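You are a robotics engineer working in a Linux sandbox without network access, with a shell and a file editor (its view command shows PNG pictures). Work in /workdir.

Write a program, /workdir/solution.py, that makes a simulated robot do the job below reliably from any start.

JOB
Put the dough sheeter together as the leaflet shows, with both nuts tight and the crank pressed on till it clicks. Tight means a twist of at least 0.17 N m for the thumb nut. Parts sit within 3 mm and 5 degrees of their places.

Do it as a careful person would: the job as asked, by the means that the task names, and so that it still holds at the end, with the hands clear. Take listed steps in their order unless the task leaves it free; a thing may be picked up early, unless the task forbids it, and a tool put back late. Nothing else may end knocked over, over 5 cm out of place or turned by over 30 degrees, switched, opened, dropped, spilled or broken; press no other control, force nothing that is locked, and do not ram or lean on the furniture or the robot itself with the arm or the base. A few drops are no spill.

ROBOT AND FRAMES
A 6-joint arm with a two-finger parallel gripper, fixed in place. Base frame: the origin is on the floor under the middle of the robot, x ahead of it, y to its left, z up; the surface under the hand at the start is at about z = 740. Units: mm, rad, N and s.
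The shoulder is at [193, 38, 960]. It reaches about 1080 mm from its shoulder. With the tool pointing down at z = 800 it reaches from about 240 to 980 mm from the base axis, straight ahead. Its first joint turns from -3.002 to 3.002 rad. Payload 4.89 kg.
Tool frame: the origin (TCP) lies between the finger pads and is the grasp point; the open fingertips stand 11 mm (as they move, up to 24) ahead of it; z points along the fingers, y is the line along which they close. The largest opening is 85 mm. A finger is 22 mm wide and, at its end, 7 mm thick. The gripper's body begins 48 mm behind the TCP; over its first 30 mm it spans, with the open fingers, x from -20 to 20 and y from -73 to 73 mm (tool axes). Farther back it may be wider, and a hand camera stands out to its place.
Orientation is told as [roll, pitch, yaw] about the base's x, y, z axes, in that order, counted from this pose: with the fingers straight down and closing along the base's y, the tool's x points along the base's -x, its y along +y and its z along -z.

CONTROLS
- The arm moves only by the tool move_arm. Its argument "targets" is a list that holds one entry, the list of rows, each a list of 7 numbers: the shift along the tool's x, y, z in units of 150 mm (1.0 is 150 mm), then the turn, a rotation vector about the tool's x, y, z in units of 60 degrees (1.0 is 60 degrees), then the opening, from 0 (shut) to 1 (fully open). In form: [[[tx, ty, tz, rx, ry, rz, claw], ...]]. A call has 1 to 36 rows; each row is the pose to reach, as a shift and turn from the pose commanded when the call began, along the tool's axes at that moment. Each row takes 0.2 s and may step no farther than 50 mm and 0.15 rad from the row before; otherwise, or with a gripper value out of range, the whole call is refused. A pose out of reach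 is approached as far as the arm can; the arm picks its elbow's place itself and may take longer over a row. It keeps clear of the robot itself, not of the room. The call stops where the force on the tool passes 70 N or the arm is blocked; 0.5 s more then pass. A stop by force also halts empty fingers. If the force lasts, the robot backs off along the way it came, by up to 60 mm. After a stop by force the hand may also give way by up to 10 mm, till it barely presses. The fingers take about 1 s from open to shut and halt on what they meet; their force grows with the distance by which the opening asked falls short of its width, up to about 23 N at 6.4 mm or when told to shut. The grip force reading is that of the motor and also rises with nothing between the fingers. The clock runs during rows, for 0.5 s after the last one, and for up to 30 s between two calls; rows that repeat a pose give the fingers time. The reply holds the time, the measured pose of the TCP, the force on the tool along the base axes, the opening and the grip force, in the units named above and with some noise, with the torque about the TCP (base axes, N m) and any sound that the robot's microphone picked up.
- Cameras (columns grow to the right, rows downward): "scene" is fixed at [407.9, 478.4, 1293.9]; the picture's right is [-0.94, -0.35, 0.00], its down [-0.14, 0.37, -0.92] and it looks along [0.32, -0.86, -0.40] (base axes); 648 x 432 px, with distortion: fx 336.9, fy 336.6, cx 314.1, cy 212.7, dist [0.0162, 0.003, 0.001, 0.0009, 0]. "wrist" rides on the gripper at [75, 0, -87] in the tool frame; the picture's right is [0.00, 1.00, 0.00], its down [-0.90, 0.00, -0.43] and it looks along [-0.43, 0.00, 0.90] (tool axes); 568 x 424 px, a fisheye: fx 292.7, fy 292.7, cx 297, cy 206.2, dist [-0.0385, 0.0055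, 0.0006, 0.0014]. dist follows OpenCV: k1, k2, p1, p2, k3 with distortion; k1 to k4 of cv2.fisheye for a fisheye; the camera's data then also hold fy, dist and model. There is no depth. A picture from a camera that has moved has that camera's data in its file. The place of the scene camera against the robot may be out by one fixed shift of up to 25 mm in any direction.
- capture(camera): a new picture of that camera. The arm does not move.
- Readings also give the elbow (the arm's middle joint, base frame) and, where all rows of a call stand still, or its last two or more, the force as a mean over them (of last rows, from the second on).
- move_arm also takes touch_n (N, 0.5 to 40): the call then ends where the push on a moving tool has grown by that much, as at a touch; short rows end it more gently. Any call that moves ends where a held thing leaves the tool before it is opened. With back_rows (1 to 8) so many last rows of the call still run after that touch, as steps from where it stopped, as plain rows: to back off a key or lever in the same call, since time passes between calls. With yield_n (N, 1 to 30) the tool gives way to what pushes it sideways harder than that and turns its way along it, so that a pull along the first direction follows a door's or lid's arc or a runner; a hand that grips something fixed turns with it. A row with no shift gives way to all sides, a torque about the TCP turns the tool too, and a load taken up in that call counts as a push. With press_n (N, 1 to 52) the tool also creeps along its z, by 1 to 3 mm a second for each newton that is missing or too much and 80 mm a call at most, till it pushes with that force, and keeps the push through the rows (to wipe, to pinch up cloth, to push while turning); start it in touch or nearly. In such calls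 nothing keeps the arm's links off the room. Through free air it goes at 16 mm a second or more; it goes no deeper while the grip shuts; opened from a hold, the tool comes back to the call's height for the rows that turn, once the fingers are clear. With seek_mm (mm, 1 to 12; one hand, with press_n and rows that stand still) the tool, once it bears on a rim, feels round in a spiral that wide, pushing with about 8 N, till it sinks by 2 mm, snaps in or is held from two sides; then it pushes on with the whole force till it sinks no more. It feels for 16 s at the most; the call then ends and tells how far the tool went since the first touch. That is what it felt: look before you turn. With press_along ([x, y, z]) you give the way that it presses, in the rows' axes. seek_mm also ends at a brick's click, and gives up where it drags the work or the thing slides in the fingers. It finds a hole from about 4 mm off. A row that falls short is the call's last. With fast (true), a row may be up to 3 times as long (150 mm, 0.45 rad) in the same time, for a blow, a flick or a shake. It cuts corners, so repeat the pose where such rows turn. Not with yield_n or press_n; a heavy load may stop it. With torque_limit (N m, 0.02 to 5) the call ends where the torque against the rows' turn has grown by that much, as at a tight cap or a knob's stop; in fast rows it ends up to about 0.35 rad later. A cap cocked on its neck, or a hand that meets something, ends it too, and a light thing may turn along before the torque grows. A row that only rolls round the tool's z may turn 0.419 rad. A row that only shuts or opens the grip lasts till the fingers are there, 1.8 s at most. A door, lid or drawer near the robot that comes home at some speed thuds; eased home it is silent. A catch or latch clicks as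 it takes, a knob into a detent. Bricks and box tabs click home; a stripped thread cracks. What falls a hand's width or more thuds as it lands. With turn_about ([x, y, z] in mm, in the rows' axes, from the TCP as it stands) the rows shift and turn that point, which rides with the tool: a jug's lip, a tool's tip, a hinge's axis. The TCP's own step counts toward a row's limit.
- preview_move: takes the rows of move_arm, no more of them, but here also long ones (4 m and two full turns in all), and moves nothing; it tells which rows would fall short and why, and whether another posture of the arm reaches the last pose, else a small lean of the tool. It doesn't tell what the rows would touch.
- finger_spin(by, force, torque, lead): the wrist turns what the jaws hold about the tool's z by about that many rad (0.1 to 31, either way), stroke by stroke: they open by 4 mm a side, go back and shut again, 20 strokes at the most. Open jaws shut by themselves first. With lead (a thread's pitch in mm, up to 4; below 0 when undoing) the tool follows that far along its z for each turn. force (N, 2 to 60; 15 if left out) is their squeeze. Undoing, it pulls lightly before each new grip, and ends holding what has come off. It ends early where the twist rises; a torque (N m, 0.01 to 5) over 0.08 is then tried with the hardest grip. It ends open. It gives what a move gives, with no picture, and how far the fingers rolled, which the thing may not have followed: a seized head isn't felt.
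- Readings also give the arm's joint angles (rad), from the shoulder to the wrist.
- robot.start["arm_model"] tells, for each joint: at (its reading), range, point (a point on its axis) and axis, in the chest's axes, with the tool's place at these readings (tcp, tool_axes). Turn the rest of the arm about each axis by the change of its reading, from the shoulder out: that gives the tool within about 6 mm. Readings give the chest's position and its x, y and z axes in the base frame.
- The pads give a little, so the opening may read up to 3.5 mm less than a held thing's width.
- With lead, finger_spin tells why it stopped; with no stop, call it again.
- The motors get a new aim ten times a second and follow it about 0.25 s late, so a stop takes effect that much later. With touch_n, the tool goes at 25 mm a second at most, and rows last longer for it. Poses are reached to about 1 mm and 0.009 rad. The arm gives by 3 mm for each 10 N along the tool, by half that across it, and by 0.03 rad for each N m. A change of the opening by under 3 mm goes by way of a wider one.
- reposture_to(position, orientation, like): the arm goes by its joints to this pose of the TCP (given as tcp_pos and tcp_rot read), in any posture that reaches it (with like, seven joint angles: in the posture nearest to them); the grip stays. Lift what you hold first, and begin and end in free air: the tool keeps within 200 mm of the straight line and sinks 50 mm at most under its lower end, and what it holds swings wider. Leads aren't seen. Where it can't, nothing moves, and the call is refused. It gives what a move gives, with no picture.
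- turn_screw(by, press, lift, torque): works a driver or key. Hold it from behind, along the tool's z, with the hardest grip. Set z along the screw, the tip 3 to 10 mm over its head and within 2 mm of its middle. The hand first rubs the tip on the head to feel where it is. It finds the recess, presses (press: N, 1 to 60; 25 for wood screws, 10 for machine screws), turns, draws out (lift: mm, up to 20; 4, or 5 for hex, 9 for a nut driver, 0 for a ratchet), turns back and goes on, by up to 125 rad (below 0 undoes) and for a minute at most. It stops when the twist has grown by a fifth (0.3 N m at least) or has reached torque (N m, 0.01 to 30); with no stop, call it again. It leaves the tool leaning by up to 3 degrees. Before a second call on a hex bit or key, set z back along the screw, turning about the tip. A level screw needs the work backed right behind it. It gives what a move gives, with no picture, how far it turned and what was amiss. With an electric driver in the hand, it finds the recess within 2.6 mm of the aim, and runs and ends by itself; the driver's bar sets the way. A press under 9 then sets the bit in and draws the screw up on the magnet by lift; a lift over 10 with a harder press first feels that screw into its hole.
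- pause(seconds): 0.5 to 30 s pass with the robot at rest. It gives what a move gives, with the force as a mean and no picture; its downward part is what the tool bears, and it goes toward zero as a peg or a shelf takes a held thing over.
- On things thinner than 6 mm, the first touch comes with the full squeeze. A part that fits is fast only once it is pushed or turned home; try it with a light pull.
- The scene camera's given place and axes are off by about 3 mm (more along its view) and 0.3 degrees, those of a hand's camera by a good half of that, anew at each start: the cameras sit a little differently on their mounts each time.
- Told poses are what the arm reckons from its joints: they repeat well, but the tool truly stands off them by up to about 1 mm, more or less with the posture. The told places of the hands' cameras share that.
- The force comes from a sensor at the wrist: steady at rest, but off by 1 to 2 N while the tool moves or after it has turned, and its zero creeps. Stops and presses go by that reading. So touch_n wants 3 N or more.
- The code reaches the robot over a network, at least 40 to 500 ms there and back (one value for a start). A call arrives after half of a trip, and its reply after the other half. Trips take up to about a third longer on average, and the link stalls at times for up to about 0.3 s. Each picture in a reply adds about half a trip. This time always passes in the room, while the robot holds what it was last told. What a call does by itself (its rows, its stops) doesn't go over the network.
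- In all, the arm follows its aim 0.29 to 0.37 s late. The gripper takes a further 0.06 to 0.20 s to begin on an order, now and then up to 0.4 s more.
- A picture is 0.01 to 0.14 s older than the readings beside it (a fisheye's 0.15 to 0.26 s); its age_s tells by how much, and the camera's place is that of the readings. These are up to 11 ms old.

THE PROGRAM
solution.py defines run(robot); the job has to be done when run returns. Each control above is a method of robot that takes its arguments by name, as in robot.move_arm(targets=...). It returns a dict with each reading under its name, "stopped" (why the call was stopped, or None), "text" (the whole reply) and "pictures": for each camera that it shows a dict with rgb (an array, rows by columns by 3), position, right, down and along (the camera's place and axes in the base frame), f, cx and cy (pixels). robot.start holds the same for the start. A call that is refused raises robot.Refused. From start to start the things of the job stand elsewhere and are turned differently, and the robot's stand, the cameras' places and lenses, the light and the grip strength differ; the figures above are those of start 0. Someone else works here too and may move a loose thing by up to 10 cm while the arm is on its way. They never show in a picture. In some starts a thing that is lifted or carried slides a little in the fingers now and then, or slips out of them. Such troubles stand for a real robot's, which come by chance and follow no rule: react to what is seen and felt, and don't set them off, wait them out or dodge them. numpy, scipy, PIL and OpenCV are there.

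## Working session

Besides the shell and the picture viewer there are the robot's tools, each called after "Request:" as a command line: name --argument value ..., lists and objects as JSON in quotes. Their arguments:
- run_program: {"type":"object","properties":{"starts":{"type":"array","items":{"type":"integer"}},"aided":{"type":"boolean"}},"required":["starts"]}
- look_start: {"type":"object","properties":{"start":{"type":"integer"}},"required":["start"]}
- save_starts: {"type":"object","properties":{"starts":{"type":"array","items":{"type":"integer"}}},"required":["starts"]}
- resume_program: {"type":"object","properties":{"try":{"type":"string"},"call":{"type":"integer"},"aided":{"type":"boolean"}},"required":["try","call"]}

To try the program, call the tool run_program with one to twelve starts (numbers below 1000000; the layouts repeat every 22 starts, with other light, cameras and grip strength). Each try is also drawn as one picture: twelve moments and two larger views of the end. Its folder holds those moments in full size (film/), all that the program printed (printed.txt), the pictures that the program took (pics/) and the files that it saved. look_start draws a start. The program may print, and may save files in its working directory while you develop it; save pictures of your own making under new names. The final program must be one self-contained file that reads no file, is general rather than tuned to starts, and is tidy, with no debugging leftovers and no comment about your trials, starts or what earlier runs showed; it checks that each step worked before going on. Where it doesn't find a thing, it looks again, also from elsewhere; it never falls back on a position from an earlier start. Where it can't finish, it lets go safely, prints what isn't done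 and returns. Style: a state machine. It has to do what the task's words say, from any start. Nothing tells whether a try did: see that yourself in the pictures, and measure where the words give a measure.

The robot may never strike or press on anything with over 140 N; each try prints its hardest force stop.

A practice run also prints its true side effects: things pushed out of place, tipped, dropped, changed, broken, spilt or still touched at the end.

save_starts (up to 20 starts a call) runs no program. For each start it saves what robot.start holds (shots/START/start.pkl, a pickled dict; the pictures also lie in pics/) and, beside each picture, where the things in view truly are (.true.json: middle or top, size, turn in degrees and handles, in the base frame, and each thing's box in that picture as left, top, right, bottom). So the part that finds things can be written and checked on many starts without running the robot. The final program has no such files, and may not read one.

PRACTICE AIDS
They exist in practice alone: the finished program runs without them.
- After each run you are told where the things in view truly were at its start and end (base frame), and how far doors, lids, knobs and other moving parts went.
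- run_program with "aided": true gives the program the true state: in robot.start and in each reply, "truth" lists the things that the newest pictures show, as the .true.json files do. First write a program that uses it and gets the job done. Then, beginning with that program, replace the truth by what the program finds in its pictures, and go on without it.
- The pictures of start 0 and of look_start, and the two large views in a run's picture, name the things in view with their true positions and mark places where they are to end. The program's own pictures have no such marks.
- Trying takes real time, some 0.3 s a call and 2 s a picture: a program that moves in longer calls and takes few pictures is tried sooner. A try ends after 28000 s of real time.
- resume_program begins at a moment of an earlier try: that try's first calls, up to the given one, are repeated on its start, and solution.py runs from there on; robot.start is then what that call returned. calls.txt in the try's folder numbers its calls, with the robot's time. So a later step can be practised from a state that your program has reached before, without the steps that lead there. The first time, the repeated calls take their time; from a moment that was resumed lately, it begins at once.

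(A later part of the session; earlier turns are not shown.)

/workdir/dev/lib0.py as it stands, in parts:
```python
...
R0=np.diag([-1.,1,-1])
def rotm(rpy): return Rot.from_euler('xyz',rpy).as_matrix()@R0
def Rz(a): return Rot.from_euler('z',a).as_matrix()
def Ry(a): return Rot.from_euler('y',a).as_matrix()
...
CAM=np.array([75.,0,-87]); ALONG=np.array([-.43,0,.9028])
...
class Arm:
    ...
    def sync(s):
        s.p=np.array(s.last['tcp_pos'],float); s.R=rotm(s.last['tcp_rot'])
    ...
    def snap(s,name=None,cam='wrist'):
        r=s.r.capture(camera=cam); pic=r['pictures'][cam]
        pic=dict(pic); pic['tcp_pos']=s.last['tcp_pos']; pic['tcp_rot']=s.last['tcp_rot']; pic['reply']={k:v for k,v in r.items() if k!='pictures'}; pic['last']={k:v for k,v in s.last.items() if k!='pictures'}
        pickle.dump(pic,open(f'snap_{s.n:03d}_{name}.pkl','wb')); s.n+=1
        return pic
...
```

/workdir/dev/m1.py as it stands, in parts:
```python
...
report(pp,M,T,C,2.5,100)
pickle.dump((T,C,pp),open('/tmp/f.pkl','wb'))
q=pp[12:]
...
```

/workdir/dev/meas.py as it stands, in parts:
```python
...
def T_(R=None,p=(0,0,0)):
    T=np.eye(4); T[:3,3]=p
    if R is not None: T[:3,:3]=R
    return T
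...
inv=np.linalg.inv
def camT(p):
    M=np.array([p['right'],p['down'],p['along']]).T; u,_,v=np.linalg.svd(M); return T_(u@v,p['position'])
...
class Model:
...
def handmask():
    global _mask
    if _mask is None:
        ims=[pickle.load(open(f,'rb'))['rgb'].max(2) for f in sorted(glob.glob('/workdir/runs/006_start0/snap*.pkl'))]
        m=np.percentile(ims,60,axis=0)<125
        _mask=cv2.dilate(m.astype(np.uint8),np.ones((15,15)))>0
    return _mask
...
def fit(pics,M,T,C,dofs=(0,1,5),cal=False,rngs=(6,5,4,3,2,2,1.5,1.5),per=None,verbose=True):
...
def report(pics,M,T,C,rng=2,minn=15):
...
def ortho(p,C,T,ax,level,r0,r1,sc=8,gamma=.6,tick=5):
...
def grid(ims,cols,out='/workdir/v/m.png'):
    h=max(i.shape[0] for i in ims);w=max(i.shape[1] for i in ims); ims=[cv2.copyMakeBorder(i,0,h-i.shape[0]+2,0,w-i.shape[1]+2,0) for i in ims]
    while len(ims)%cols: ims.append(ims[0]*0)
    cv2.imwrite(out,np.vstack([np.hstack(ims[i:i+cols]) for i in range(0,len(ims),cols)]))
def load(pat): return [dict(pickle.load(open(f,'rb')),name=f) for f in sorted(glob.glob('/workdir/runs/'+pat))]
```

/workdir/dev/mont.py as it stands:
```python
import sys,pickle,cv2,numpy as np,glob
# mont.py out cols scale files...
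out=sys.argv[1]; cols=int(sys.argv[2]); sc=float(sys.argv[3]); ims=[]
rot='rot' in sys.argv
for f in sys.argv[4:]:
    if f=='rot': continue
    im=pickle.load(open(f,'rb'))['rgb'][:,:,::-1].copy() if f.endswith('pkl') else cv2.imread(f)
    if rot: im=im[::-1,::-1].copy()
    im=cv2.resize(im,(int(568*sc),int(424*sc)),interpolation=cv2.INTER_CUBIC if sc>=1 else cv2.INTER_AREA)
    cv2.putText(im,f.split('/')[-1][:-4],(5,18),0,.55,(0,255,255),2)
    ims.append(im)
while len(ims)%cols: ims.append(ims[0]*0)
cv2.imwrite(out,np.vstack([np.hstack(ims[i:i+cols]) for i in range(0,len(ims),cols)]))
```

View /workdir/v/m.png

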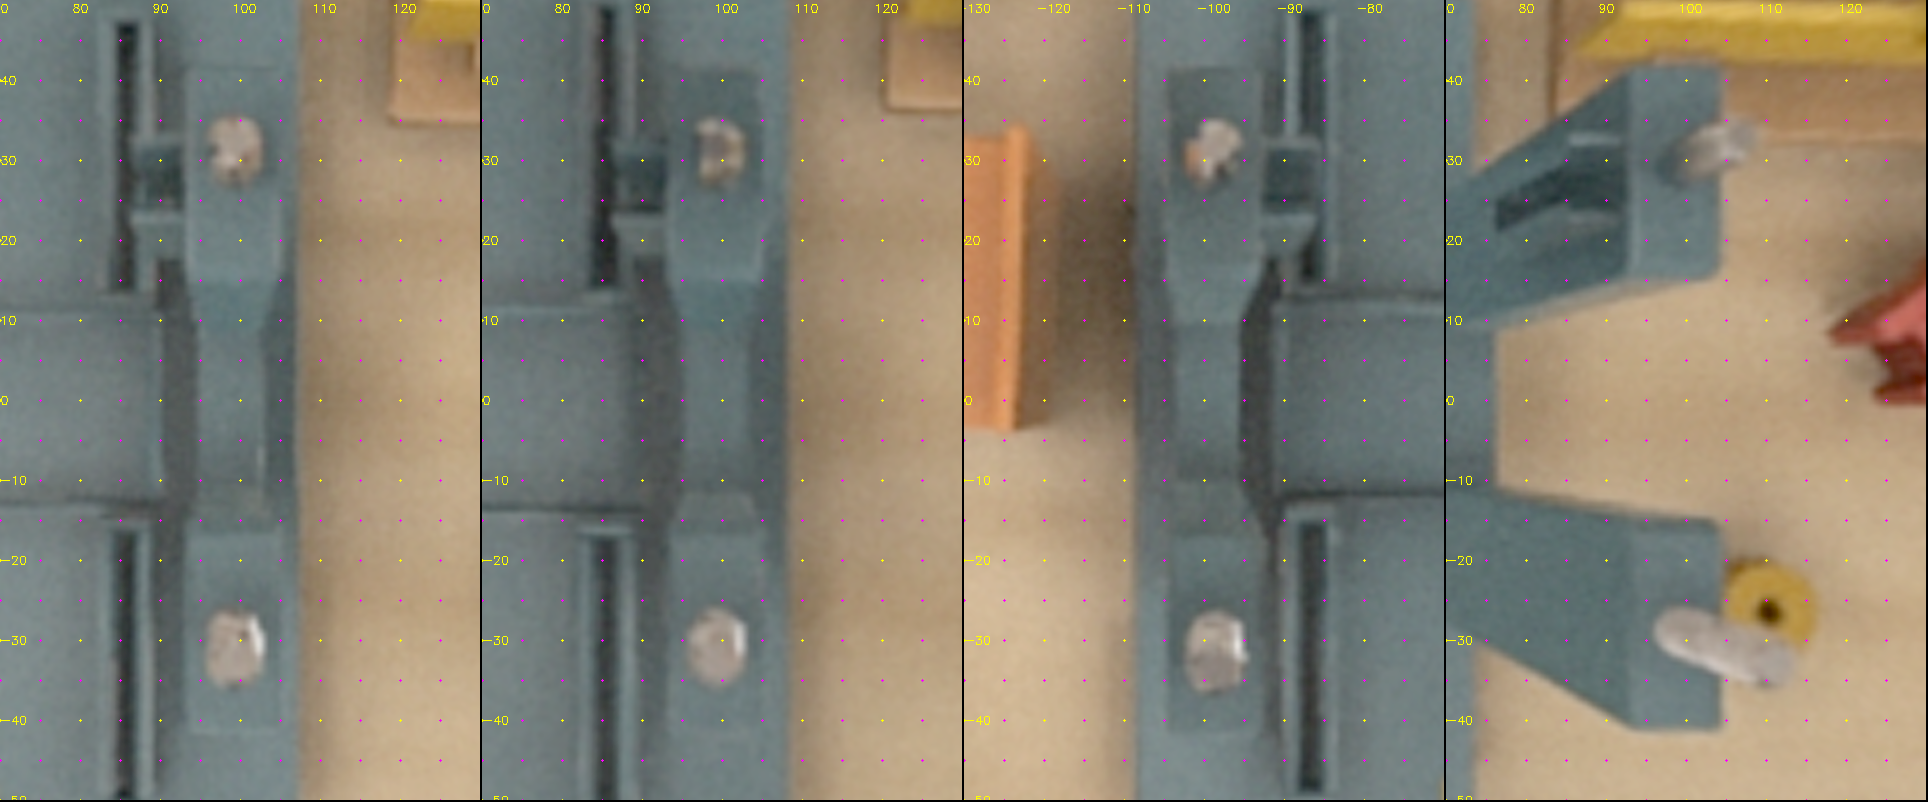

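View /workdir/v/m2.png

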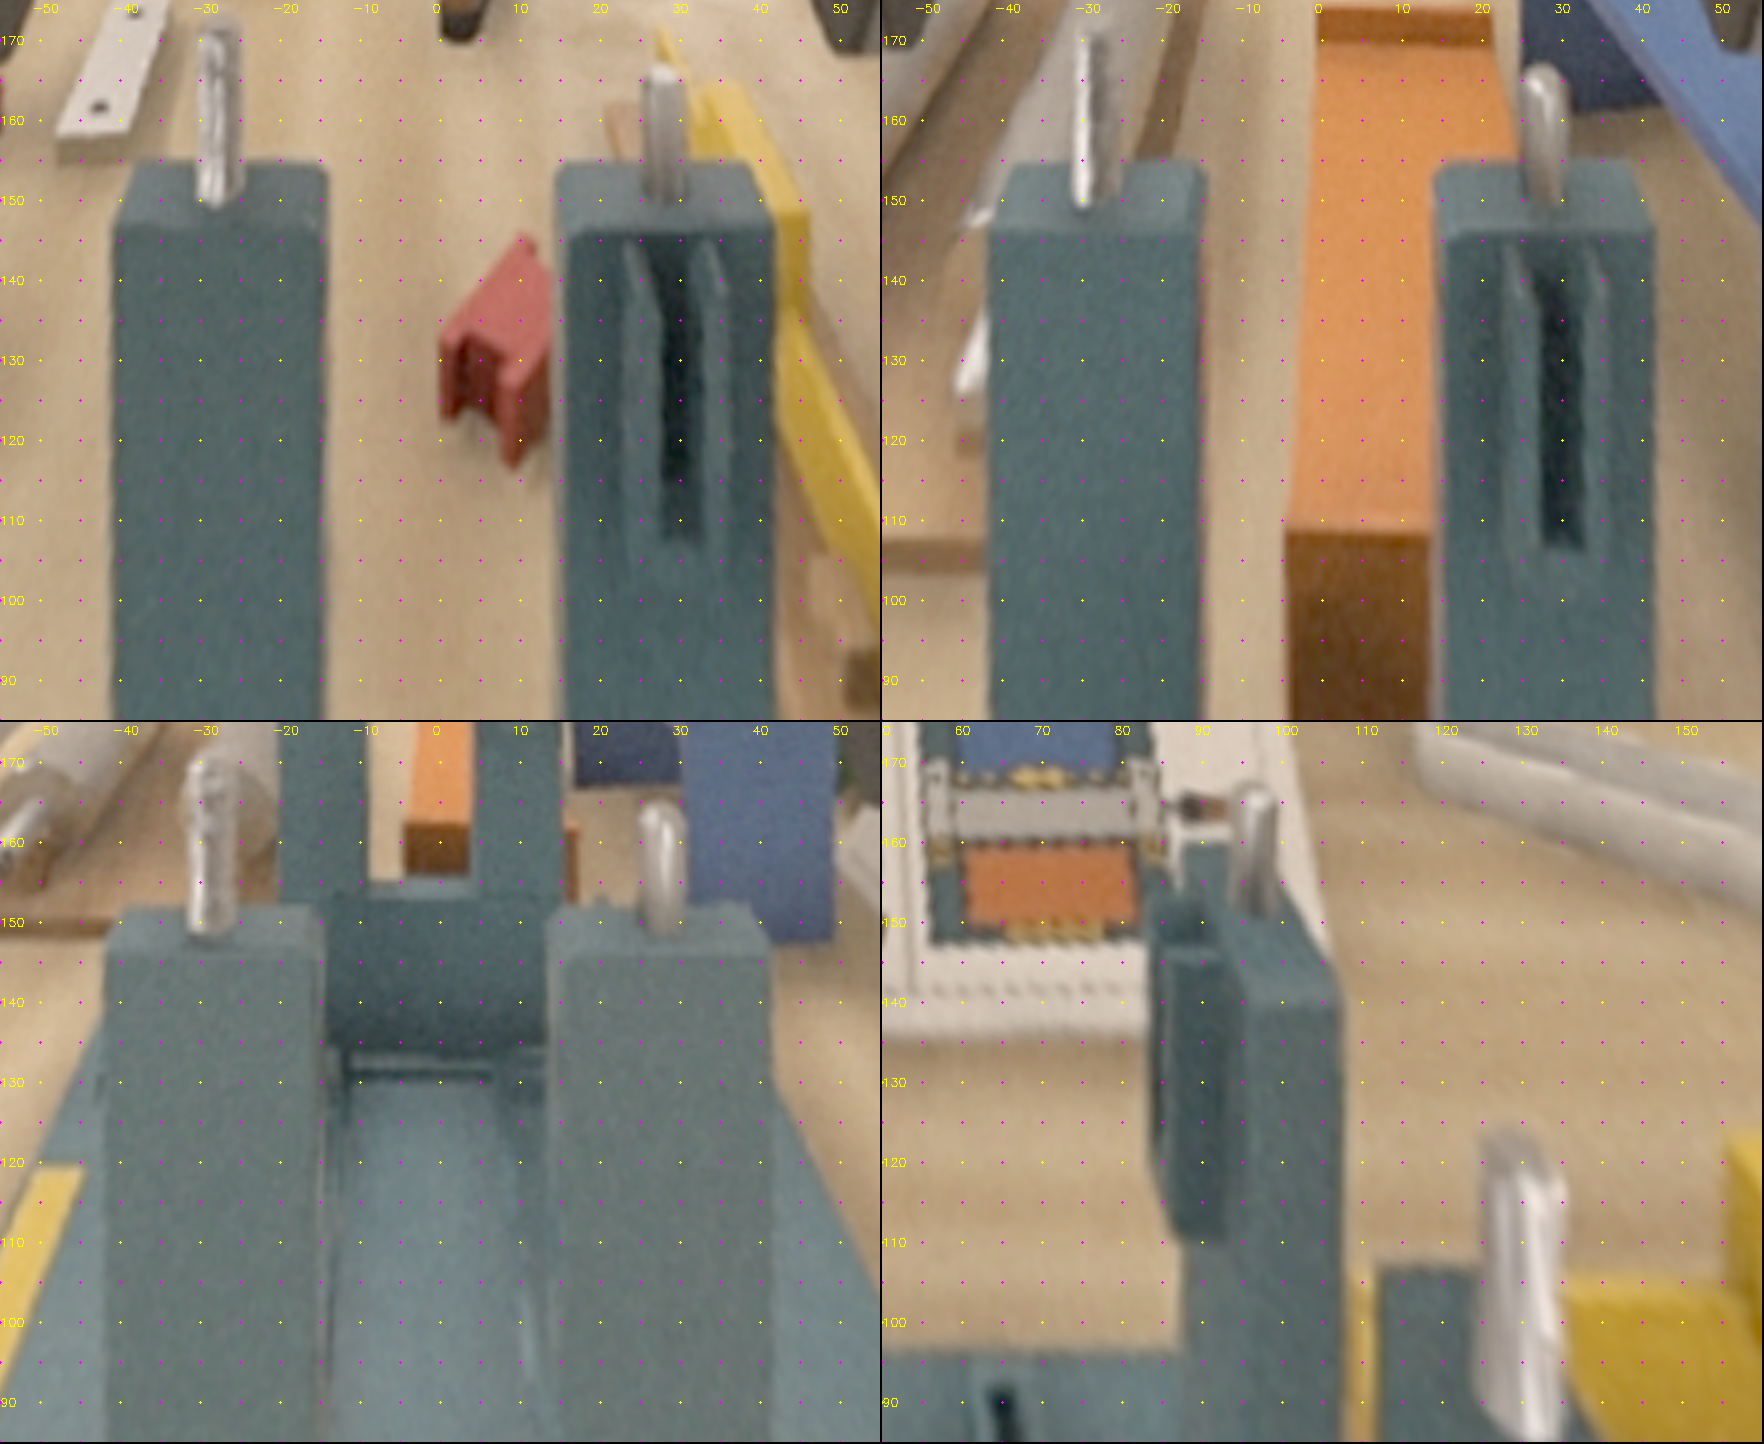

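```bash
cd /workdir/dev; python3 - <<'E'
from meas import *
P=load('006_start0/snap*.pkl')
for i in (17,18,19,20,34,35,40,41):
    print(P[i]['name']); print(P[i]['last']['text'].split('chest')[0].replace('\n',' | '), np.degrees(P[i]['tcp_rot']))
E
```

```text
/workdir/runs/006_start0/snap_017_bed.pkl
t: 82.4 | tcp_pos: [271.5, -441.7, 804.6] | tcp_rot: [-0.002, -0.175, -2.81] | wrist_force: [-4.7, 4.1, -0.5] | mean force: [-4.6, 3.43, -0.22] | moment: [-0.42, -0.8, -0.1] | gripper_width: 85.0 | grasp_force: 0.0 | joint angles: [-1.314, 0.354, 0.0, 2.159, 2.524, 1.745, 1.496] | elbow: [104.0, -141.1, 1359.0] | joints allow a turn about the tool's z of: [1.571, -4.538] |  [  -0.11  -10.03 -161.  ]
/workdir/runs/006_start0/snap_018_bed.pkl
t: 89.8 | tcp_pos: [269.3, -447.0, 803.9] | tcp_rot: [-0.108, -0.274, 1.775] | wrist_force: [-2.7, 3.0, 0.1] | mean force: [-2.61, 3.02, 0.15] | moment: [-0.28, -0.52, -0.3] | gripper_width: 85.0 | grasp_force: 0.1 | joint angles: [-1.45, 0.415, 0.0, 1.972, 2.105, 1.487, 3.06] | elbow: [86.9, -169.0, 1349.0] | joints allow a turn about the tool's z of: [0.0, -6.109] |  [ -6.19 -15.7  101.7 ]
/workdir/runs/006_start0/snap_019_gap.pkl
t: 94.6 | tcp_pos: [258.3, -397.8, 827.4] | tcp_rot: [-0.1, -0.272, 1.764] | wrist_force: [-2.9, 2.6, 0.2] | mean force: [-2.81, 2.84, -0.23] | moment: [-0.21, -0.55, -0.3] | gripper_width: 85.0 | grasp_force: 0.0 | joint angles: [-1.459, 0.276, 0.0, 2.098, 2.094, 1.494, 3.063] | elbow: [80.0, -114.1, 1369.0] | joints allow a turn about the tool's z of: [0.0, -6.109] |  [ -5.73 -15.58 101.07]
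/workdir/runs/006_start0/snap_020_gap.pkl
t: 97.6 | tcp_pos: [268.3, -435.3, 799.8] | tcp_rot: [-0.266, -1.245, 1.986] | wrist_force: [-8.6, 19.3, 41.1] | mean force: [-7.77, 18.1, 41.95] | moment: [-4.59, -0.63, -0.91] | gripper_width: 85.0 | grasp_force: 0.2 | joint angles: [-1.415, 0.96, 0.0, 1.251, 0.955, 1.552, 3.06] | elbow: [121.1, -343.1, 1204.0] | joints allow a turn about the tool's z of: [0.0, -6.109] |  [-15.24 -71.33 113.79]
/workdir/runs/006_start0/snap_034_crank.pkl
t: 170.2 | tcp_pos: [236.1, -753.8, 805.8] | tcp_rot: [0.222, -0.496, 0.855] | wrist_force: [2.5, -1.3, -0.2] | mean force: [2.39, -1.87, -1.36] | moment: [0.09, 0.38, 0.32] | gripper_width: 85.0 | grasp_force: 0.1 | joint angles: [-1.562, 1.216, 0.0, 0.468, 1.162, 1.426, -2.512] | elbow: [71.0, -398.9, 1106.9] | joints allow a turn about the tool's z of: [5.585, -0.524] |  [ 12.72 -28.42  48.99]
/workdir/runs/006_start0/snap_035_guard.pkl
t: 177.2 | tcp_pos: [418.5, -693.6, 755.4] | tcp_rot: [0.008, 0.532, -0.635] | wrist_force: [8.0, 3.4, 31.4] | mean force: [7.66, 2.97, 29.13] | moment: [1.0, -0.73, -0.27] | gripper_width: 87.0 | grasp_force: 1.3 | joint angles: [-1.185, 1.293, 0.0, 0.454, 1.276, 1.831, -0.485] | elbow: [220.1, -376.0, 1076.9] | joints allow a turn about the tool's z of: [3.491, -2.443] |  [  0.46  30.48 -36.38]
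/workdir/runs/006_start0/snap_040_pan.pkl
t: 203.9 | tcp_pos: [400.3, -839.2, 825.5] | tcp_rot: [-0.161, -0.63, 0.635] | wrist_force: [-0.2, -0.4, -0.7] | mean force: [-0.04, -1.09, -1.09] | moment: [0.03, 0.01, 0.1] | gripper_width: 85.0 | grasp_force: 0.0 | joint angles: [-1.492, 1.353, 0.0, 0.25, 1.391, 0.953, -2.143] | elbow: [98.9, -413.1, 1051.7] | joints allow a turn about the tool's z of: [5.061, -0.873] |  [ -9.22 -36.1   36.38]
/workdir/runs/006_start0/snap_041_nut.pkl
t: 210.9 | tcp_pos: [235.4, -315.6, 713.0] | tcp_rot: [0.072, 0.22, -0.325] | wrist_force: [0.6, 0.4, 0.7] | moment: [-0.07, -0.02, 0.0] | gripper_width: 85.0 | grasp_force: 0.0 | joint angles: [-1.34, 0.447, 0.0, 2.417, 2.686, 1.717, -0.995] | elbow: [109.0, -176.9, 1343.1] | joints allow a turn about the tool's z of: [4.014, -1.92] |  [  4.13  12.61 -18.62]
```

```bash
cd /workdir/dev; cat >> lib0.py <<'E'
def ik(p,R):
    z=R[:,2]; W=np.array(p,float)-242*z-[60,0,960]; rho=np.hypot(W[0],W[1])
    if rho<140: return None
    q1=np.arctan2(W[1],W[0])-np.arcsin(134/rho); f=np.array([np.cos(q1),np.sin(q1),0]); l=np.array([-f[1],f[0],0])
    q6=np.arccos(z@l); d=np.cross(z,l); d/=np.linalg.norm(d); ph=np.arctan2(-d[2],d@f)
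    r=(W-100*d)@f; h=(W-100*d)[2]; c=(r*r+h*h-425**2-392**2)/(2*425*392)
    if abs(c)>1: return None
    q4=np.arccos(c); q2=np.arctan2(r,h)-np.arctan2(392*np.sin(q4),425+392*c)
    return np.array([q1,q2,0,q4,q2+q4-ph,q6,np.arctan2(np.cross(-d,R[:,0])@z,-d@R[:,0])])
E
python3 - <<'E'
from meas import *
import json
P=load('006_start0/snap*.pkl')
print(max(abs(ik(p['tcp_pos'],rotm(p['tcp_rot']))-p['last']['joint angles']).max() for p in P))
# told mount
for p in P[:12]:
    M=inv(T_(rotm(p['tcp_rot']),p['tcp_pos']))@camT(p); print(M[:3,3],np.degrees(Rot.from_matrix(M[:3,:3]).as_euler('zyx')))
for z in (755,780,800,830,860,900,950,1000): print(z,max(r for r in range(600,1100) if ik([60+r,0,z],R0) is not None))
for s in range(22):
    T=json.load(open(f'../shots/{s}/pics/000_scene.true.json'))['things']
    print(s,[(t['name'],int(np.hypot(t['centre'][0]-60,t['centre'][1])),int((t['yaw']-np.degrees(np.arctan2(t['centre'][1],t['centre'][0]-60))+90)%180-90)) for t in T if np.hypot(t['centre'][0]-60,t['centre'][1])>900])
E
```

```text
0.006837162216403514
[ 75.1   -0.73 -86.8 ] [ 89.88 -25.44  -0.06]
[ 75.19  -0.53 -87.15] [ 89.88 -25.43  -0.05]
[ 75.23  -0.41 -87.22] [ 89.95 -25.51  -0.09]
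[ 74.72   0.67 -87.32] [ 89.96 -25.54  -0.02]
[ 75.07   0.48 -87.05] [ 89.93 -25.53  -0.  ]
[ 75.03   0.77 -87.37] [ 89.98 -25.51   0.06]
[ 74.83   0.88 -87.08] [ 89.92 -25.51  -0.08]
[ 75.77   0.34 -87.11] [ 89.9  -25.52  -0.08]
[ 75.48   0.1  -87.37] [ 89.95 -25.44  -0.09]
[ 75.62   0.13 -86.89] [ 89.92 -25.5   -0.01]
[ 75.84  -0.04 -86.92] [ 89.93 -25.58  -0.04]
[ 75.71   0.03 -86.64] [ 89.92 -25.57  -0.05]
755 925
780 924
800 922
830 919
860 914
900 906
950 893
1000 877
0 [('flour pan', 929, 71)]
1 [('gap block', 909, -9)]
2 [('feed table', 931, 18), ('gap block', 912, 84), ('top block', 911, -38), ('finger guard', 954, -59)]
3 []
4 [('cap bar', 993, 39)]
5 [('gap block', 1044, 76), ('gap block', 909, -55), ('top block', 1012, 75)]
6 []
7 []
8 []
9 [('bed block', 913, 36), ('top block', 913, 60), ('finger guard', 917, -69)]
10 [('bed block', 910, -13), ('gap block', 942, 78), ('top block', 964, -89), ('finger guard', 907, -64), ('thumb nut', 929, 84)]
11 [('gap block', 906, -81), ('top block', 911, -42)]
12 [('bed block', 911, -86)]
13 [('feed table', 944, -14), ('bed block', 904, 65), ('bed block', 900, 41), ('gap block', 914, 22)]
14 []
15 [('gap block', 924, 84), ('top block', 991, 81), ('top block', 946, -21)]
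16 [('flour pan', 925, -61), ('bed block', 910, -5), ('gap block', 989, 44)]
17 [('feed table', 920, -6), ('flour pan', 916, -71), ('finger guard', 957, -44)]
18 [('bed block', 949, 36), ('bed block', 926, 35), ('top block', 911, -55), ('top block', 1002, 87), ('finger guard', 907, -61)]
19 [('bed block', 1005, -67), ('gap block', 984, -43), ('cap bar', 930, 3)]
20 [('feed table', 917, 67), ('top block', 902, 52), ('finger guard', 924, -70)]
21 [('bed block', 1021, -23), ('gap block', 978, -59)]
```

```bash
cd /workdir; cat >> dev/lib0.py <<'E'
def split(R,p):
    """yaw (unwrapped round the arm's heading) and the lean that is left"""
    q=Rot.from_matrix(R@R0).as_quat(); yaw=2*np.arctan2(q[2],q[3]); az=np.arctan2(p[1],p[0]-60)-np.arcsin(134/np.hypot(p[0]-60,p[1]))
    yaw=az+(yaw-az+np.pi)%(2*np.pi)-np.pi
    return yaw,Rot.from_matrix(Rz(-yaw)@R@R0).as_rotvec()
class Arm2(Arm):
    def go(s,p=None,R=None,g=None,step=45,astep=.135,hold=0,**kw):
        s.sync()
        p=s.p if p is None else np.array(p,float); R=s.R if R is None else R
        if g is not None: s.g=g
        y0,l0=split(s.R,s.p); y1,l1=split(R,p)
        n=int(max(1,np.ceil(np.linalg.norm(p-s.p)/step),np.ceil(np.hypot(y1-y0,np.linalg.norm(l1-l0))/astep)))
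        path=[(s.p+(p-s.p)*t,Rz(y0+(y1-y0)*t)@Rot.from_rotvec(l0+(l1-l0)*t).as_matrix()@R0) for t in np.arange(1,n+1)/n]
        for a,b in path:
            q=ik(a,b)
            if q is None or abs(q[6])>3.04:
                print('UNREACHABLE',a,q); return dict(s.last,stopped='unreachable')
        while path:
            part,path=path[:20],path[20:]
            rows=[list(s.R.T@(a-s.p)/150)+list(Rot.from_matrix(s.R.T@b).as_rotvec()/(np.pi/3))+[s.g] for a,b in part]
            if not path: rows+=[rows[-1]]*hold
            s.last=s.r.move_arm(targets=[[[float(x) for x in r] for r in rows]],**kw); s.sync()
            if s.last['stopped']: break
        s.err=(s.p-p,Rot.from_matrix(R.T@s.R).as_rotvec())
        return s.last
    def rel(s,d=(0,0,0),w=(0,0,0),n=1,g=None,hold=0,**kw):
        if g is not None: s.g=g
        rows=[list(s.R.T@np.array(d)*i/n/150)+list(s.R.T@np.array(w)*i/n/(np.pi/3))+[s.g] for i in range(1,n+1)]
        rows+=[rows[-1]]*hold
        s.last=s.r.move_arm(targets=[[[float(x) for x in r] for r in rows]],**kw); s.sync(); return s.last
    def show(s,tag=''):
        print(tag,' | '.join(l for l in s.last['text'].split('\n') if not l.startswith(('chest','elbow','joint'))))
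E
cat dev/lib0.py > solution.py; cat >> solution.py <<'E'
def run(robot):
    np.set_printoptions(precision=4,suppress=True)
    a=Arm2(robot); D=np.radians; z=np.array([0,0,1.])
    F=np.array([495,-444.5,740.]); fy=D(-45); X=Rz(fy-np.pi/2)[:,0]; Y=Rz(fy)[:,0]
    def up(h=980): a.go([a.p[0],a.p[1],max(h,a.p[2])])
    def look(T,d,yaw,t,name,h=None,off=0,g=None):
        R=Rz(D(yaw))@Ry(-D(t))@R0; p=np.array(T)-R@(CAM+Ry(D(off))@ALONG*d)
        if h:
            up(h); a.go([p[0],p[1],max(h,p[2])],R)
        r=a.go(p,R,hold=2,g=g); print(name,a.err,r['stopped']); a.snap(name)
    a.go([600,-100,1100],R0); 
    for yaw in(20,65,110,-70):
        a.go([500,230,1110],Rz(D(yaw))@R0,hold=2); a.snap('hand','scene')
    a.go([500,230,1110],Rz(D(110))@R0,hold=2)
    for w in(60,40,24,12,0):
        a.rel(g=w/85); a.show(w); a.snap('hand','scene'); a.snap('fing')
    a.go([500,230,1110],Rz(D(20))@R0,hold=2); a.snap('hand','scene')
    a.go([550,-200,1000],Rz(fy)@R0,g=1)
    T=[430,-279,748]
    look(T,145,-45,-25,'nut',1000); look(T,80,-45,35,'nut',off=10); look(T,90,-45,15,'nut',off=25)
    T=[223,-497,761]
    look(T,160,-96,-25,'gap',960); look(T,155,-96,38,'gap'); look(T,155,-50,20,'gap',860); look(T,160,-6,35,'gap',860)
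    for T,yw in(([166,-607,752],131),([109,-691,752],59)):
        for sg in(1,-1):
            c=np.array(T)+Rz(D(yw))[:,1]*29*sg
            look(c,140,yw-180,-25,'cap',860); look(c,105,yw-180,10,'cap',off=25); look(c,120,yw-180,-10,'cap',off=25)
    T=np.array([391,-669,776])
    look(T,200,-46,-25,'guard',900); look(T+X*30,190,-20,25,'guard',900)
    T=[230,-738,765]
    look(T,200,-45,-25,'crank',900); look(T,190,-25,38,'crank');look(T,190,-130,20,'crank',900)
    f=-45
    look(F+X*99+z*146,80,f-90,0,'post',1000,off=25,g=.3); look(F+X*99+z*146,75,f-90,20,'post',off=25); look(F+X*99+z*146,70,f-90,45,'post',off=25)
    look(F+X*99+Y*29+z*146,70,f-90,55,'post',off=25)
    look(F+X*99-Y*29+z*146,75,f,55,'post',1000,off=25)
    look(F+X*60-Y*55+z*15,110,f,0,'base',1000,off=25);look(F+X*60+Y*55+z*15,110,f,0,'base',off=25)
    up()
E
```

```text
(no output)
```

Request:
run_program --starts '[0]' --aided true

```text
start 0: the program ran to its end; ended at 159 s after 123 calls; force stops 2, the hardest at 70 N; side effects: none; picture: runs/007_start0/film.png
truly, at the start (base frame, mm): feed table middle [756.0, -345.0, 789.0], turned -127.0 degrees; take-off table middle [663.0, -314.0, 772.0], turned -137.0 degrees; flour pan middle [441.0, -848.0, 751.0], turned -174.0 degrees; bed block middle [878.0, -218.0, 751.0], turned -4.0 degrees; bed block middle [271.0, -442.0, 751.0], turned 109.0 degrees; gap block middle [878.0, -363.0, 761.0], turned 41.0 degrees; gap block middle [223.0, -497.0, 761.0], turned -96.0 degrees; top block middle [350.0, -623.0, 750.0], turned 172.0 degrees; top block middle [152.0, -543.0, 750.0], turned -11.0 degrees; plain roller middle [656.0, -180.0, 774.0], turned -44.0 degrees; drive roller middle [592.0, -138.0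, 774.0], turned -34.0 degrees; finger guard middle [391.0, -669.0, 776.0], turned -136.0 degrees; cap bar middle [166.0, -607.0, 746.0], turned 131.0 degrees; cap bar middle [109.0, -691.0, 746.0], turned 59.0 degrees; thumb nut middle [430.0, -279.0, 748.0], turned -2.0 degrees; thumb nut middle [332.0, -542.0, 748.0], turned -139.0 degrees
truly, at the end (base frame, mm): feed table middle [756.0, -345.0, 789.0], turned -127.0 degrees; take-off table middle [663.0, -314.0, 772.0], turned -137.0 degrees; flour pan middle [441.0, -848.0, 751.0], turned -174.0 degrees; bed block middle [878.0, -218.0, 751.0], turned -4.0 degrees; bed block middle [271.0, -442.0, 751.0], turned 109.0 degrees; gap block middle [878.0, -363.0, 761.0], turned 41.0 degrees; gap block middle [223.0, -497.0, 761.0], turned -96.0 degrees; top block middle [350.0, -623.0, 750.0], turned 172.0 degrees; top block middle [152.0, -543.0, 750.0], turned -11.0 degrees; plain roller middle [656.0, -180.0, 774.0], turned -44.0 degrees; drive roller middle [592.0, -138.0, 774.0], turned -34.0 degrees; finger guard middle [391.0, -669.0, 776.0], turned -136.0 degrees; cap bar middle [166.0, -607.0, 746.0], turned 131.0 degrees; cap bar middle [109.0, -691.0, 746.0], turned 59.0 degrees; thumb nut middle [430.0, -279.0, 748.0], turned -2.0 degrees; thumb nut middle [332.0, -542.0, 748.0], turned -139.0 degrees
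array([ 0.2813, -0.2671,  0.5467]), array([-0.0011,  0.0032,  0.0012])) None
gap (array([-0.0062,  0.2419, -0.4976]), array([-0.0026, -0.0019, -0.0016])) None
gap (array([-0.3806,  0.2866,  0.2852]), array([ 0.001 ,  0.0019, -0.0014])) None
cap (array([ 0.0647, -0.2869, -0.1465]), array([-0.0053,  0.0057,  0.0007])) None
cap (array([-0.066 ,  0.0731,  0.405 ]), array([ 0.004 , -0.0015, -0.0002])) None
cap (array([ 0.4046, -0.0361,  0.0617]), array([-0.0034, -0.0035, -0.0032])) None
cap (array([-0.2085,  0.5617, -0.4465]), array([ 0.0001,  0.0037, -0.0002])) None
cap (array([-0.2391, -0.2784,  0.205 ]), array([ 0.0028, -0.0005, -0.0012])) None
cap (array([0.2315, 0.0125, 0.1617]), array([-0.0064,  0.0015, -0.0032])) None
cap (array([ 0.2405,  0.1313, -0.4465]), array([-0.0041,  0.0017,  0.0001])) None
cap (array([ 0.4543,  0.0721, -0.095 ]), array([0.    , 0.0005, 0.0001])) None
cap (array([-0.6478, -1.0422, -0.2383]), array([ 0.0053,  0.0005, -0.0018])) None
cap (array([-0.0752,  0.6035, -0.3465]), array([-0.0004,  0.0037, -0.0035])) None
cap (array([-0.0614,  0.4443,  0.005 ]), array([0.004 , 0.0015, 0.0001])) None
cap (array([-0.2635,  0.03  , -0.0383]), array([ 0.0003,  0.0015, -0.0018])) None
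guard (array([ 0.1584, -0.4286, -0.243 ]), array([ 0.0016,  0.0017, -0.0035])) None
guard (array([ 0.1896, -0.1822, -1.1805]), array([-0.0023,  0.0003,  0.0036])) None
crank (array([-0.1097,  0.1097,  0.157 ]), array([-0.0007,  0.0027,  0.0015])) None
crank (array([ 0.3521, -0.2256, -0.2872]), array([-0.0002, -0.0018, -0.0003])) None
crank (array([ 0.069 , -0.0706, -0.3426]), array([-0.0023, -0.0019, -0.0009])) None
post (array([-0.4257, -0.8257,  0.3048]), array([-0.007 ,  0.002 ,  0.0018])) None
post (array([1.0342, 0.2342, 0.5386]), array([ 0.0039, -0.0019, -0.0002])) None
post (array([ 0.6196, -0.1804,  0.0953]), array([-0.0007,  0.0014,  0.0013])) None
post (array([-0.7668, -0.0546, -0.6146]), array([ 0.0012, -0.0041, -0.0012])) None
post (array([ 0.1865,  0.3207, -0.7488]), array([0.0022, 0.0039, 0.0044])) None
base (array([  0.0199,   0.3329, 103.0065]), array([ 0.026 , -0.005 ,  0.0017])) stopped in row 5: the force on the tool passed its limit at 70 N (the readings are from after the stop); the commanded pose is now the measured one
base (array([-71.5618,  72.1146, 103.3065]), array([0.026 , 0.0002, 0.0156])) stopped in row 3: the force on the tool passed its limit at 70 N (the readings are from after the stop); the commanded pose is now the measured one
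```

```bash
cd /workdir; head -12 runs/007_start0/printed.txt; cd dev; cat > m2.py <<'E'
from meas import *
import meas
H=load('007_start0/snap*hand.pkl')
def pjs(p,c):
    K=np.array([[p['f'],0,p['cx']],[0,p['fy'],p['cy']],[0,0,1]]); return cv2.projectPoints(c,np.zeros(3),np.zeros(3),K,np.array(p['dist'],float))[0][:,0]
meas.pj=pjs
ims=[]
for i,ax in((0,1),(2,0),(9,1),(3,0)):
    p=H[i]; T=T_(rotm(p['tcp_rot']),p['tcp_pos']); ims.append(ortho(p,np.eye(4),T,ax,0,(-130,130),(-300,50),sc=2,tick=10))
grid(ims,4)
ims=[]
for i in(2,4,5,6,7,8):
    p=H[i]; T=T_(rotm(p['tcp_rot']),p['tcp_pos']); ims.append(ortho(p,np.eye(4),T,0,0,(-100,100),(-150,50),sc=3,tick=10,gamma=.45))
grid(ims,3,'../v/m2.png')
E
python3 m2.py
```

```text
60 t: 26.4 | tcp_pos: [500.1, 230.1, 1110.3] | tcp_rot: [0.0, 0.002, 1.92] | wrist_force: [3.5, -1.9, 1.1] | mean force: [3.19, -2.01, 0.92] | moment: [0.11, 0.61, 0.23] | gripper_width: 60.5 | grasp_force: 0.0
40 t: 28.2 | tcp_pos: [500.1, 230.1, 1110.3] | tcp_rot: [0.0, 0.002, 1.92] | wrist_force: [3.5, -2.2, 1.0] | mean force: [3.27, -2.19, 0.85] | moment: [0.14, 0.62, 0.22] | gripper_width: 40.6 | grasp_force: 0.2
24 t: 29.9 | tcp_pos: [500.1, 230.1, 1110.3] | tcp_rot: [0.0, 0.002, 1.92] | wrist_force: [3.4, -1.8, 0.9] | mean force: [3.26, -1.98, 0.98] | moment: [0.1, 0.59, 0.22] | gripper_width: 24.6 | grasp_force: 0.0
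12 t: 31.7 | tcp_pos: [500.1, 230.1, 1110.3] | tcp_rot: [0.0, 0.002, 1.92] | wrist_force: [3.5, -1.8, 0.6] | mean force: [3.45, -1.7, 0.79] | moment: [0.08, 0.62, 0.22] | gripper_width: 12.1 | grasp_force: 0.0
0 t: 33.5 | tcp_pos: [500.1, 230.1, 1110.3] | tcp_rot: [0.0, 0.002, 1.92] | wrist_force: [3.4, -2.0, 0.9] | mean force: [3.42, -1.76, 0.79] | moment: [0.1, 0.61, 0.23] | gripper_width: 0.0 | grasp_force: 16.9
nut (array([-0.0275, -0.2725, -0.5462]), array([ 0.0006, -0.0003, -0.0013])) None
nut (array([ 0.2011, -0.2011,  0.3289]), array([-0.0018,  0.0039, -0.0011])) None
nut (array([-0.2755,  0.4755,  0.1863]), array([-0.0006, -0.0012, -0.0023])) None
gap (array([ 1.1252, -0.0661,  0.3547]), array([-0.0015, -0.0023,  0.0032])) None
gap (array([ 0.2813, -0.2671,  0.5467]), array([-0.0011,  0.0032,  0.0012])) None
gap (array([-0.0062,  0.2419, -0.4976]), array([-0.0026, -0.0019, -0.0016])) None
gap (array([-0.3806,  0.2866,  0.2852]), array([ 0.001 ,  0.0019, -0.0014])) None
```

View /workdir/v/m.png

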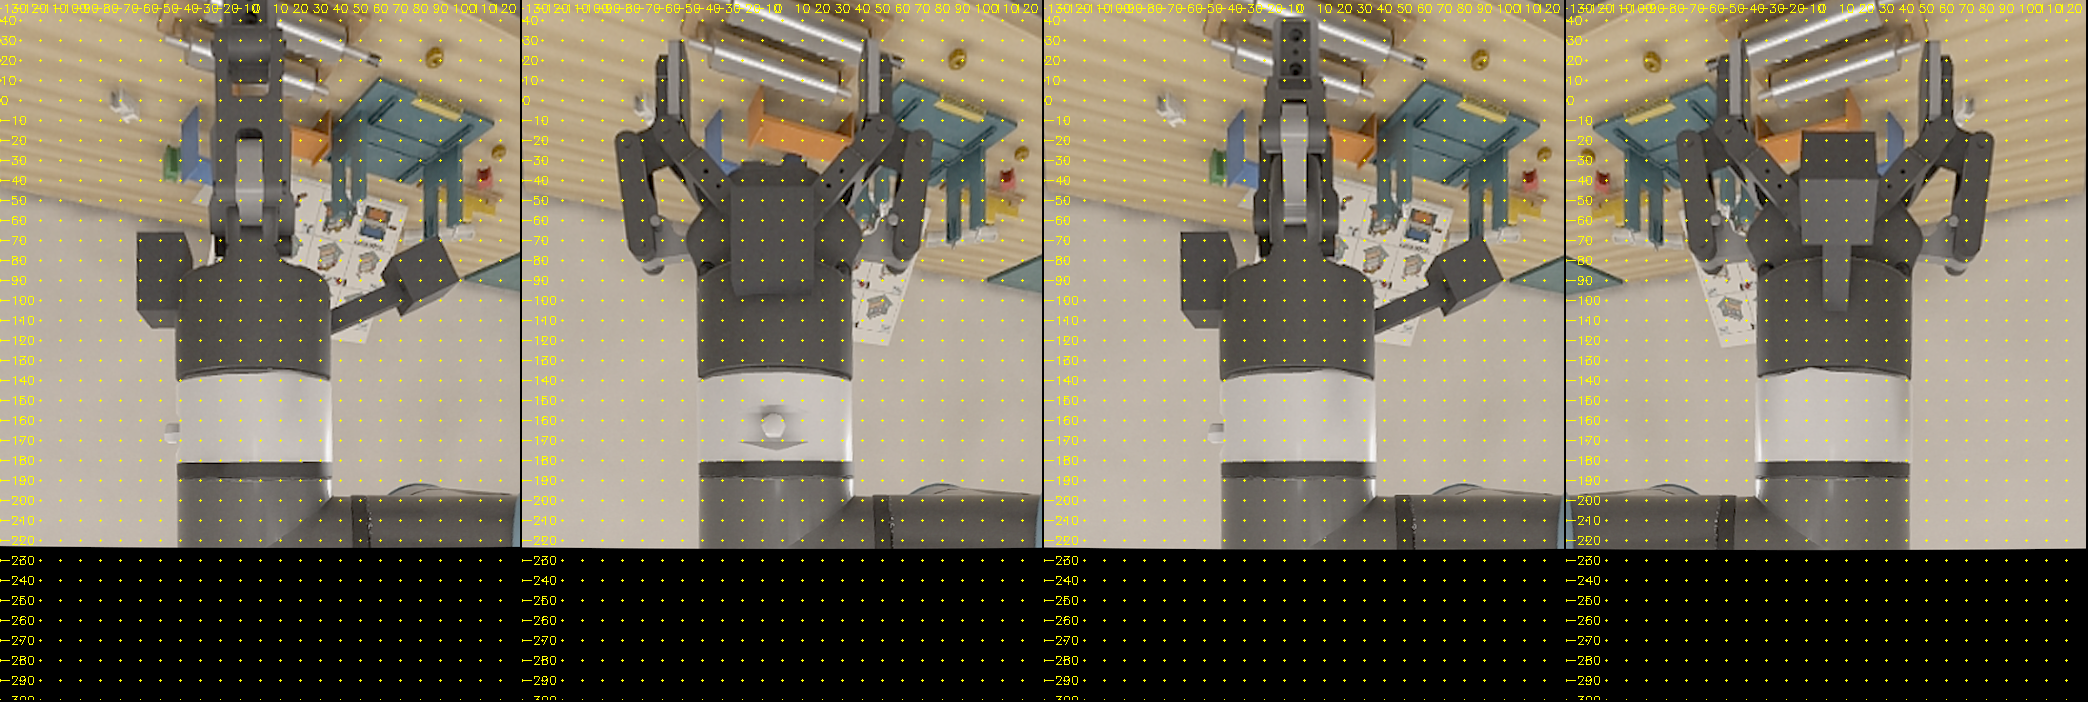

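View /workdir/v/m2.png

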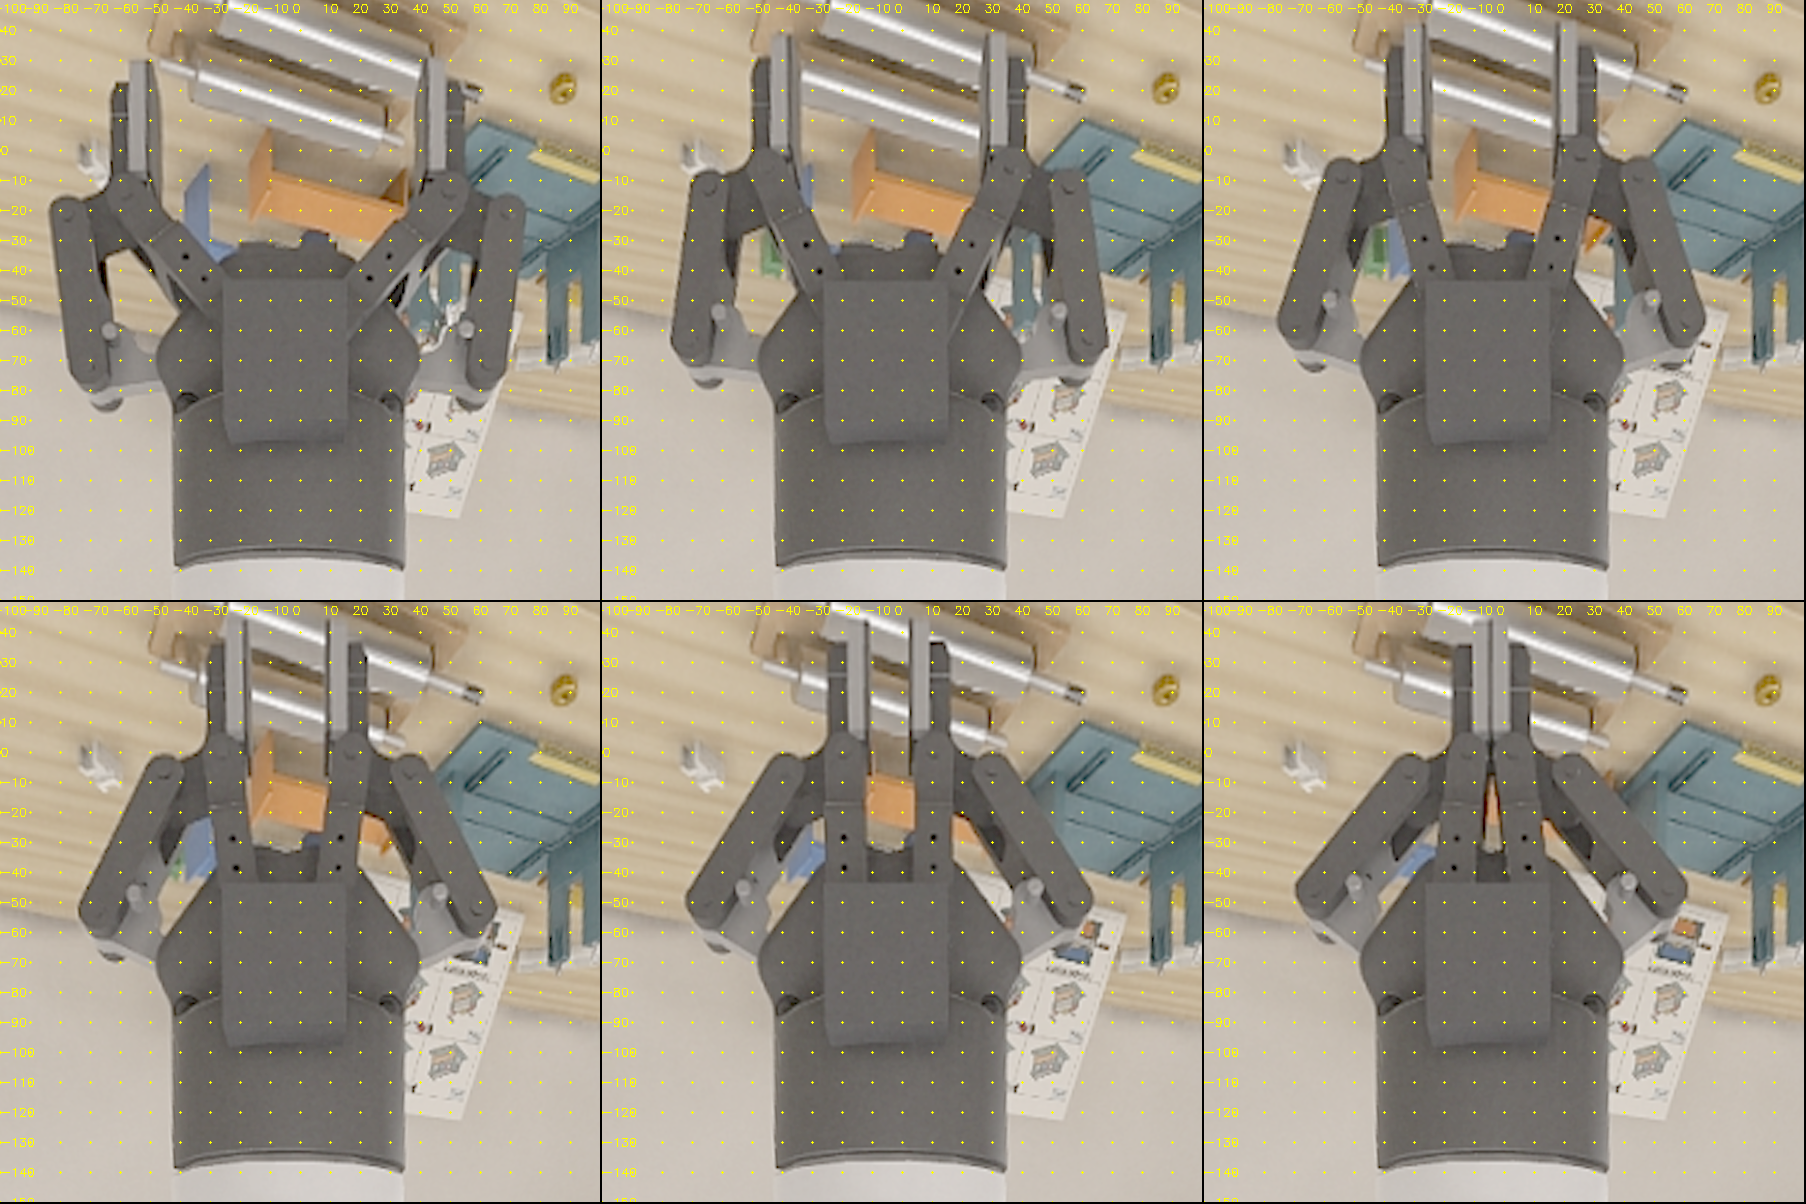

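```bash
cd /workdir; python3 dev/mont.py v/m.png 3 1.15 runs/007_start0/snap*nut.pkl runs/007_start0/snap*post.pkl runs/007_start0/snap*crank.pkl runs/007_start0/snap_009_fing.pkl rot; cd dev; cat > m3.py <<'E'
from meas import *
T,C,pp=pickle.load(open('/tmp/f.pkl','rb'))
P=load('007_start0/snap*cap.pkl')
M=Model([(-12,12,-42,42,0,12)])
ims=[]
for c,yw,q in(([166,-607,740.5],131,P[:6]),([109,-691,740.5],59,P[6:])):
    T,_,q=fit(q,M,T_(Rz(np.radians(yw)),c),C,dofs=(0,1,2,5),per=.3)
    report(q,M,T,C,2,30)
    for i,p in enumerate(q): ims.append(ortho(p,C,T,2,12,(-15,15),(14,46) if i<3 else (-46,-14),sc=10,gamma=.8))
grid(ims,6,'../v/m2.png')
E
python3 m3.py
```

```text
pose [ 165.31 -606.52  739.55] [  0.     0.   130.92] med res [0.15 0.35 0.3  0.12 1.   0.18]
shifts [[ 0.12 -0.32  0.12  0.05 -0.17  0.19]
 [-0.19  0.32 -0.32  0.07  0.28 -0.15]
 [ 0.08 -0.04  0.04 -0.06 -0.09  0.06]]
[-12. -42.  12.]->[ 12. -42.  12.]                 n=  64 views= 6 shift [ 0.   -0.01  0.01] res 0.04
[-12.  42.  12.]->[12. 42. 12.]                    n=  61 views= 6 shift [-0.   -0.02  0.12] res 0.12
[-12. -42.   0.]->[-12.  42.   0.]                 n=  40 views= 2 shift [0.95 0.   0.06] res 0.11
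[ 12. -42.   0.]->[12. 42.  0.]                    n=  84 views= 2 shift [-0.36  0.   -0.21] res 0.25
[-12. -42.  12.]->[-12.  42.  12.]                 n= 228 views= 6 shift [ 0.19  0.1  -0.9 ] res 0.32
[ 12. -42.  12.]->[12. 42. 12.]                    n= 238 views= 6 shift [ 0.25  0.11 -1.32] res 0.23
pose [ 108.84 -690.41  739.51] [ 0.    0.   59.08] med res [0.08 0.75 0.28 0.14 0.18 0.41]
shifts [[ 0.05 -0.09 -0.1   0.08  0.04  0.01]
 [ 0.28 -0.15  0.06  0.04 -0.16 -0.08]
 [-0.09  0.04 -0.12 -0.05  0.1   0.11]]
[-12. -42.  12.]->[ 12. -42.  12.]                 n=  64 views= 6 shift [0.   0.07 0.22] res 0.11
[-12.  42.  12.]->[12. 42. 12.]                    n=  61 views= 6 shift [-0.    0.04 -0.07] res 0.06
[-12. -42.   0.]->[-12.  42.   0.]                 n=  65 views= 2 shift [ 0.62 -0.    0.21] res 0.26
[ 12. -42.   0.]->[12. 42.  0.]                    n=  84 views= 2 shift [-0.72 -0.   -0.13] res 0.42
[-12. -42.  12.]->[-12.  42.  12.]                 n= 240 views= 6 shift [-0.12 -0.01 -0.69] res 0.16
[ 12. -42.  12.]->[12. 42. 12.]                    n= 234 views= 6 shift [ 0.07  0.02 -0.26] res 0.14
```

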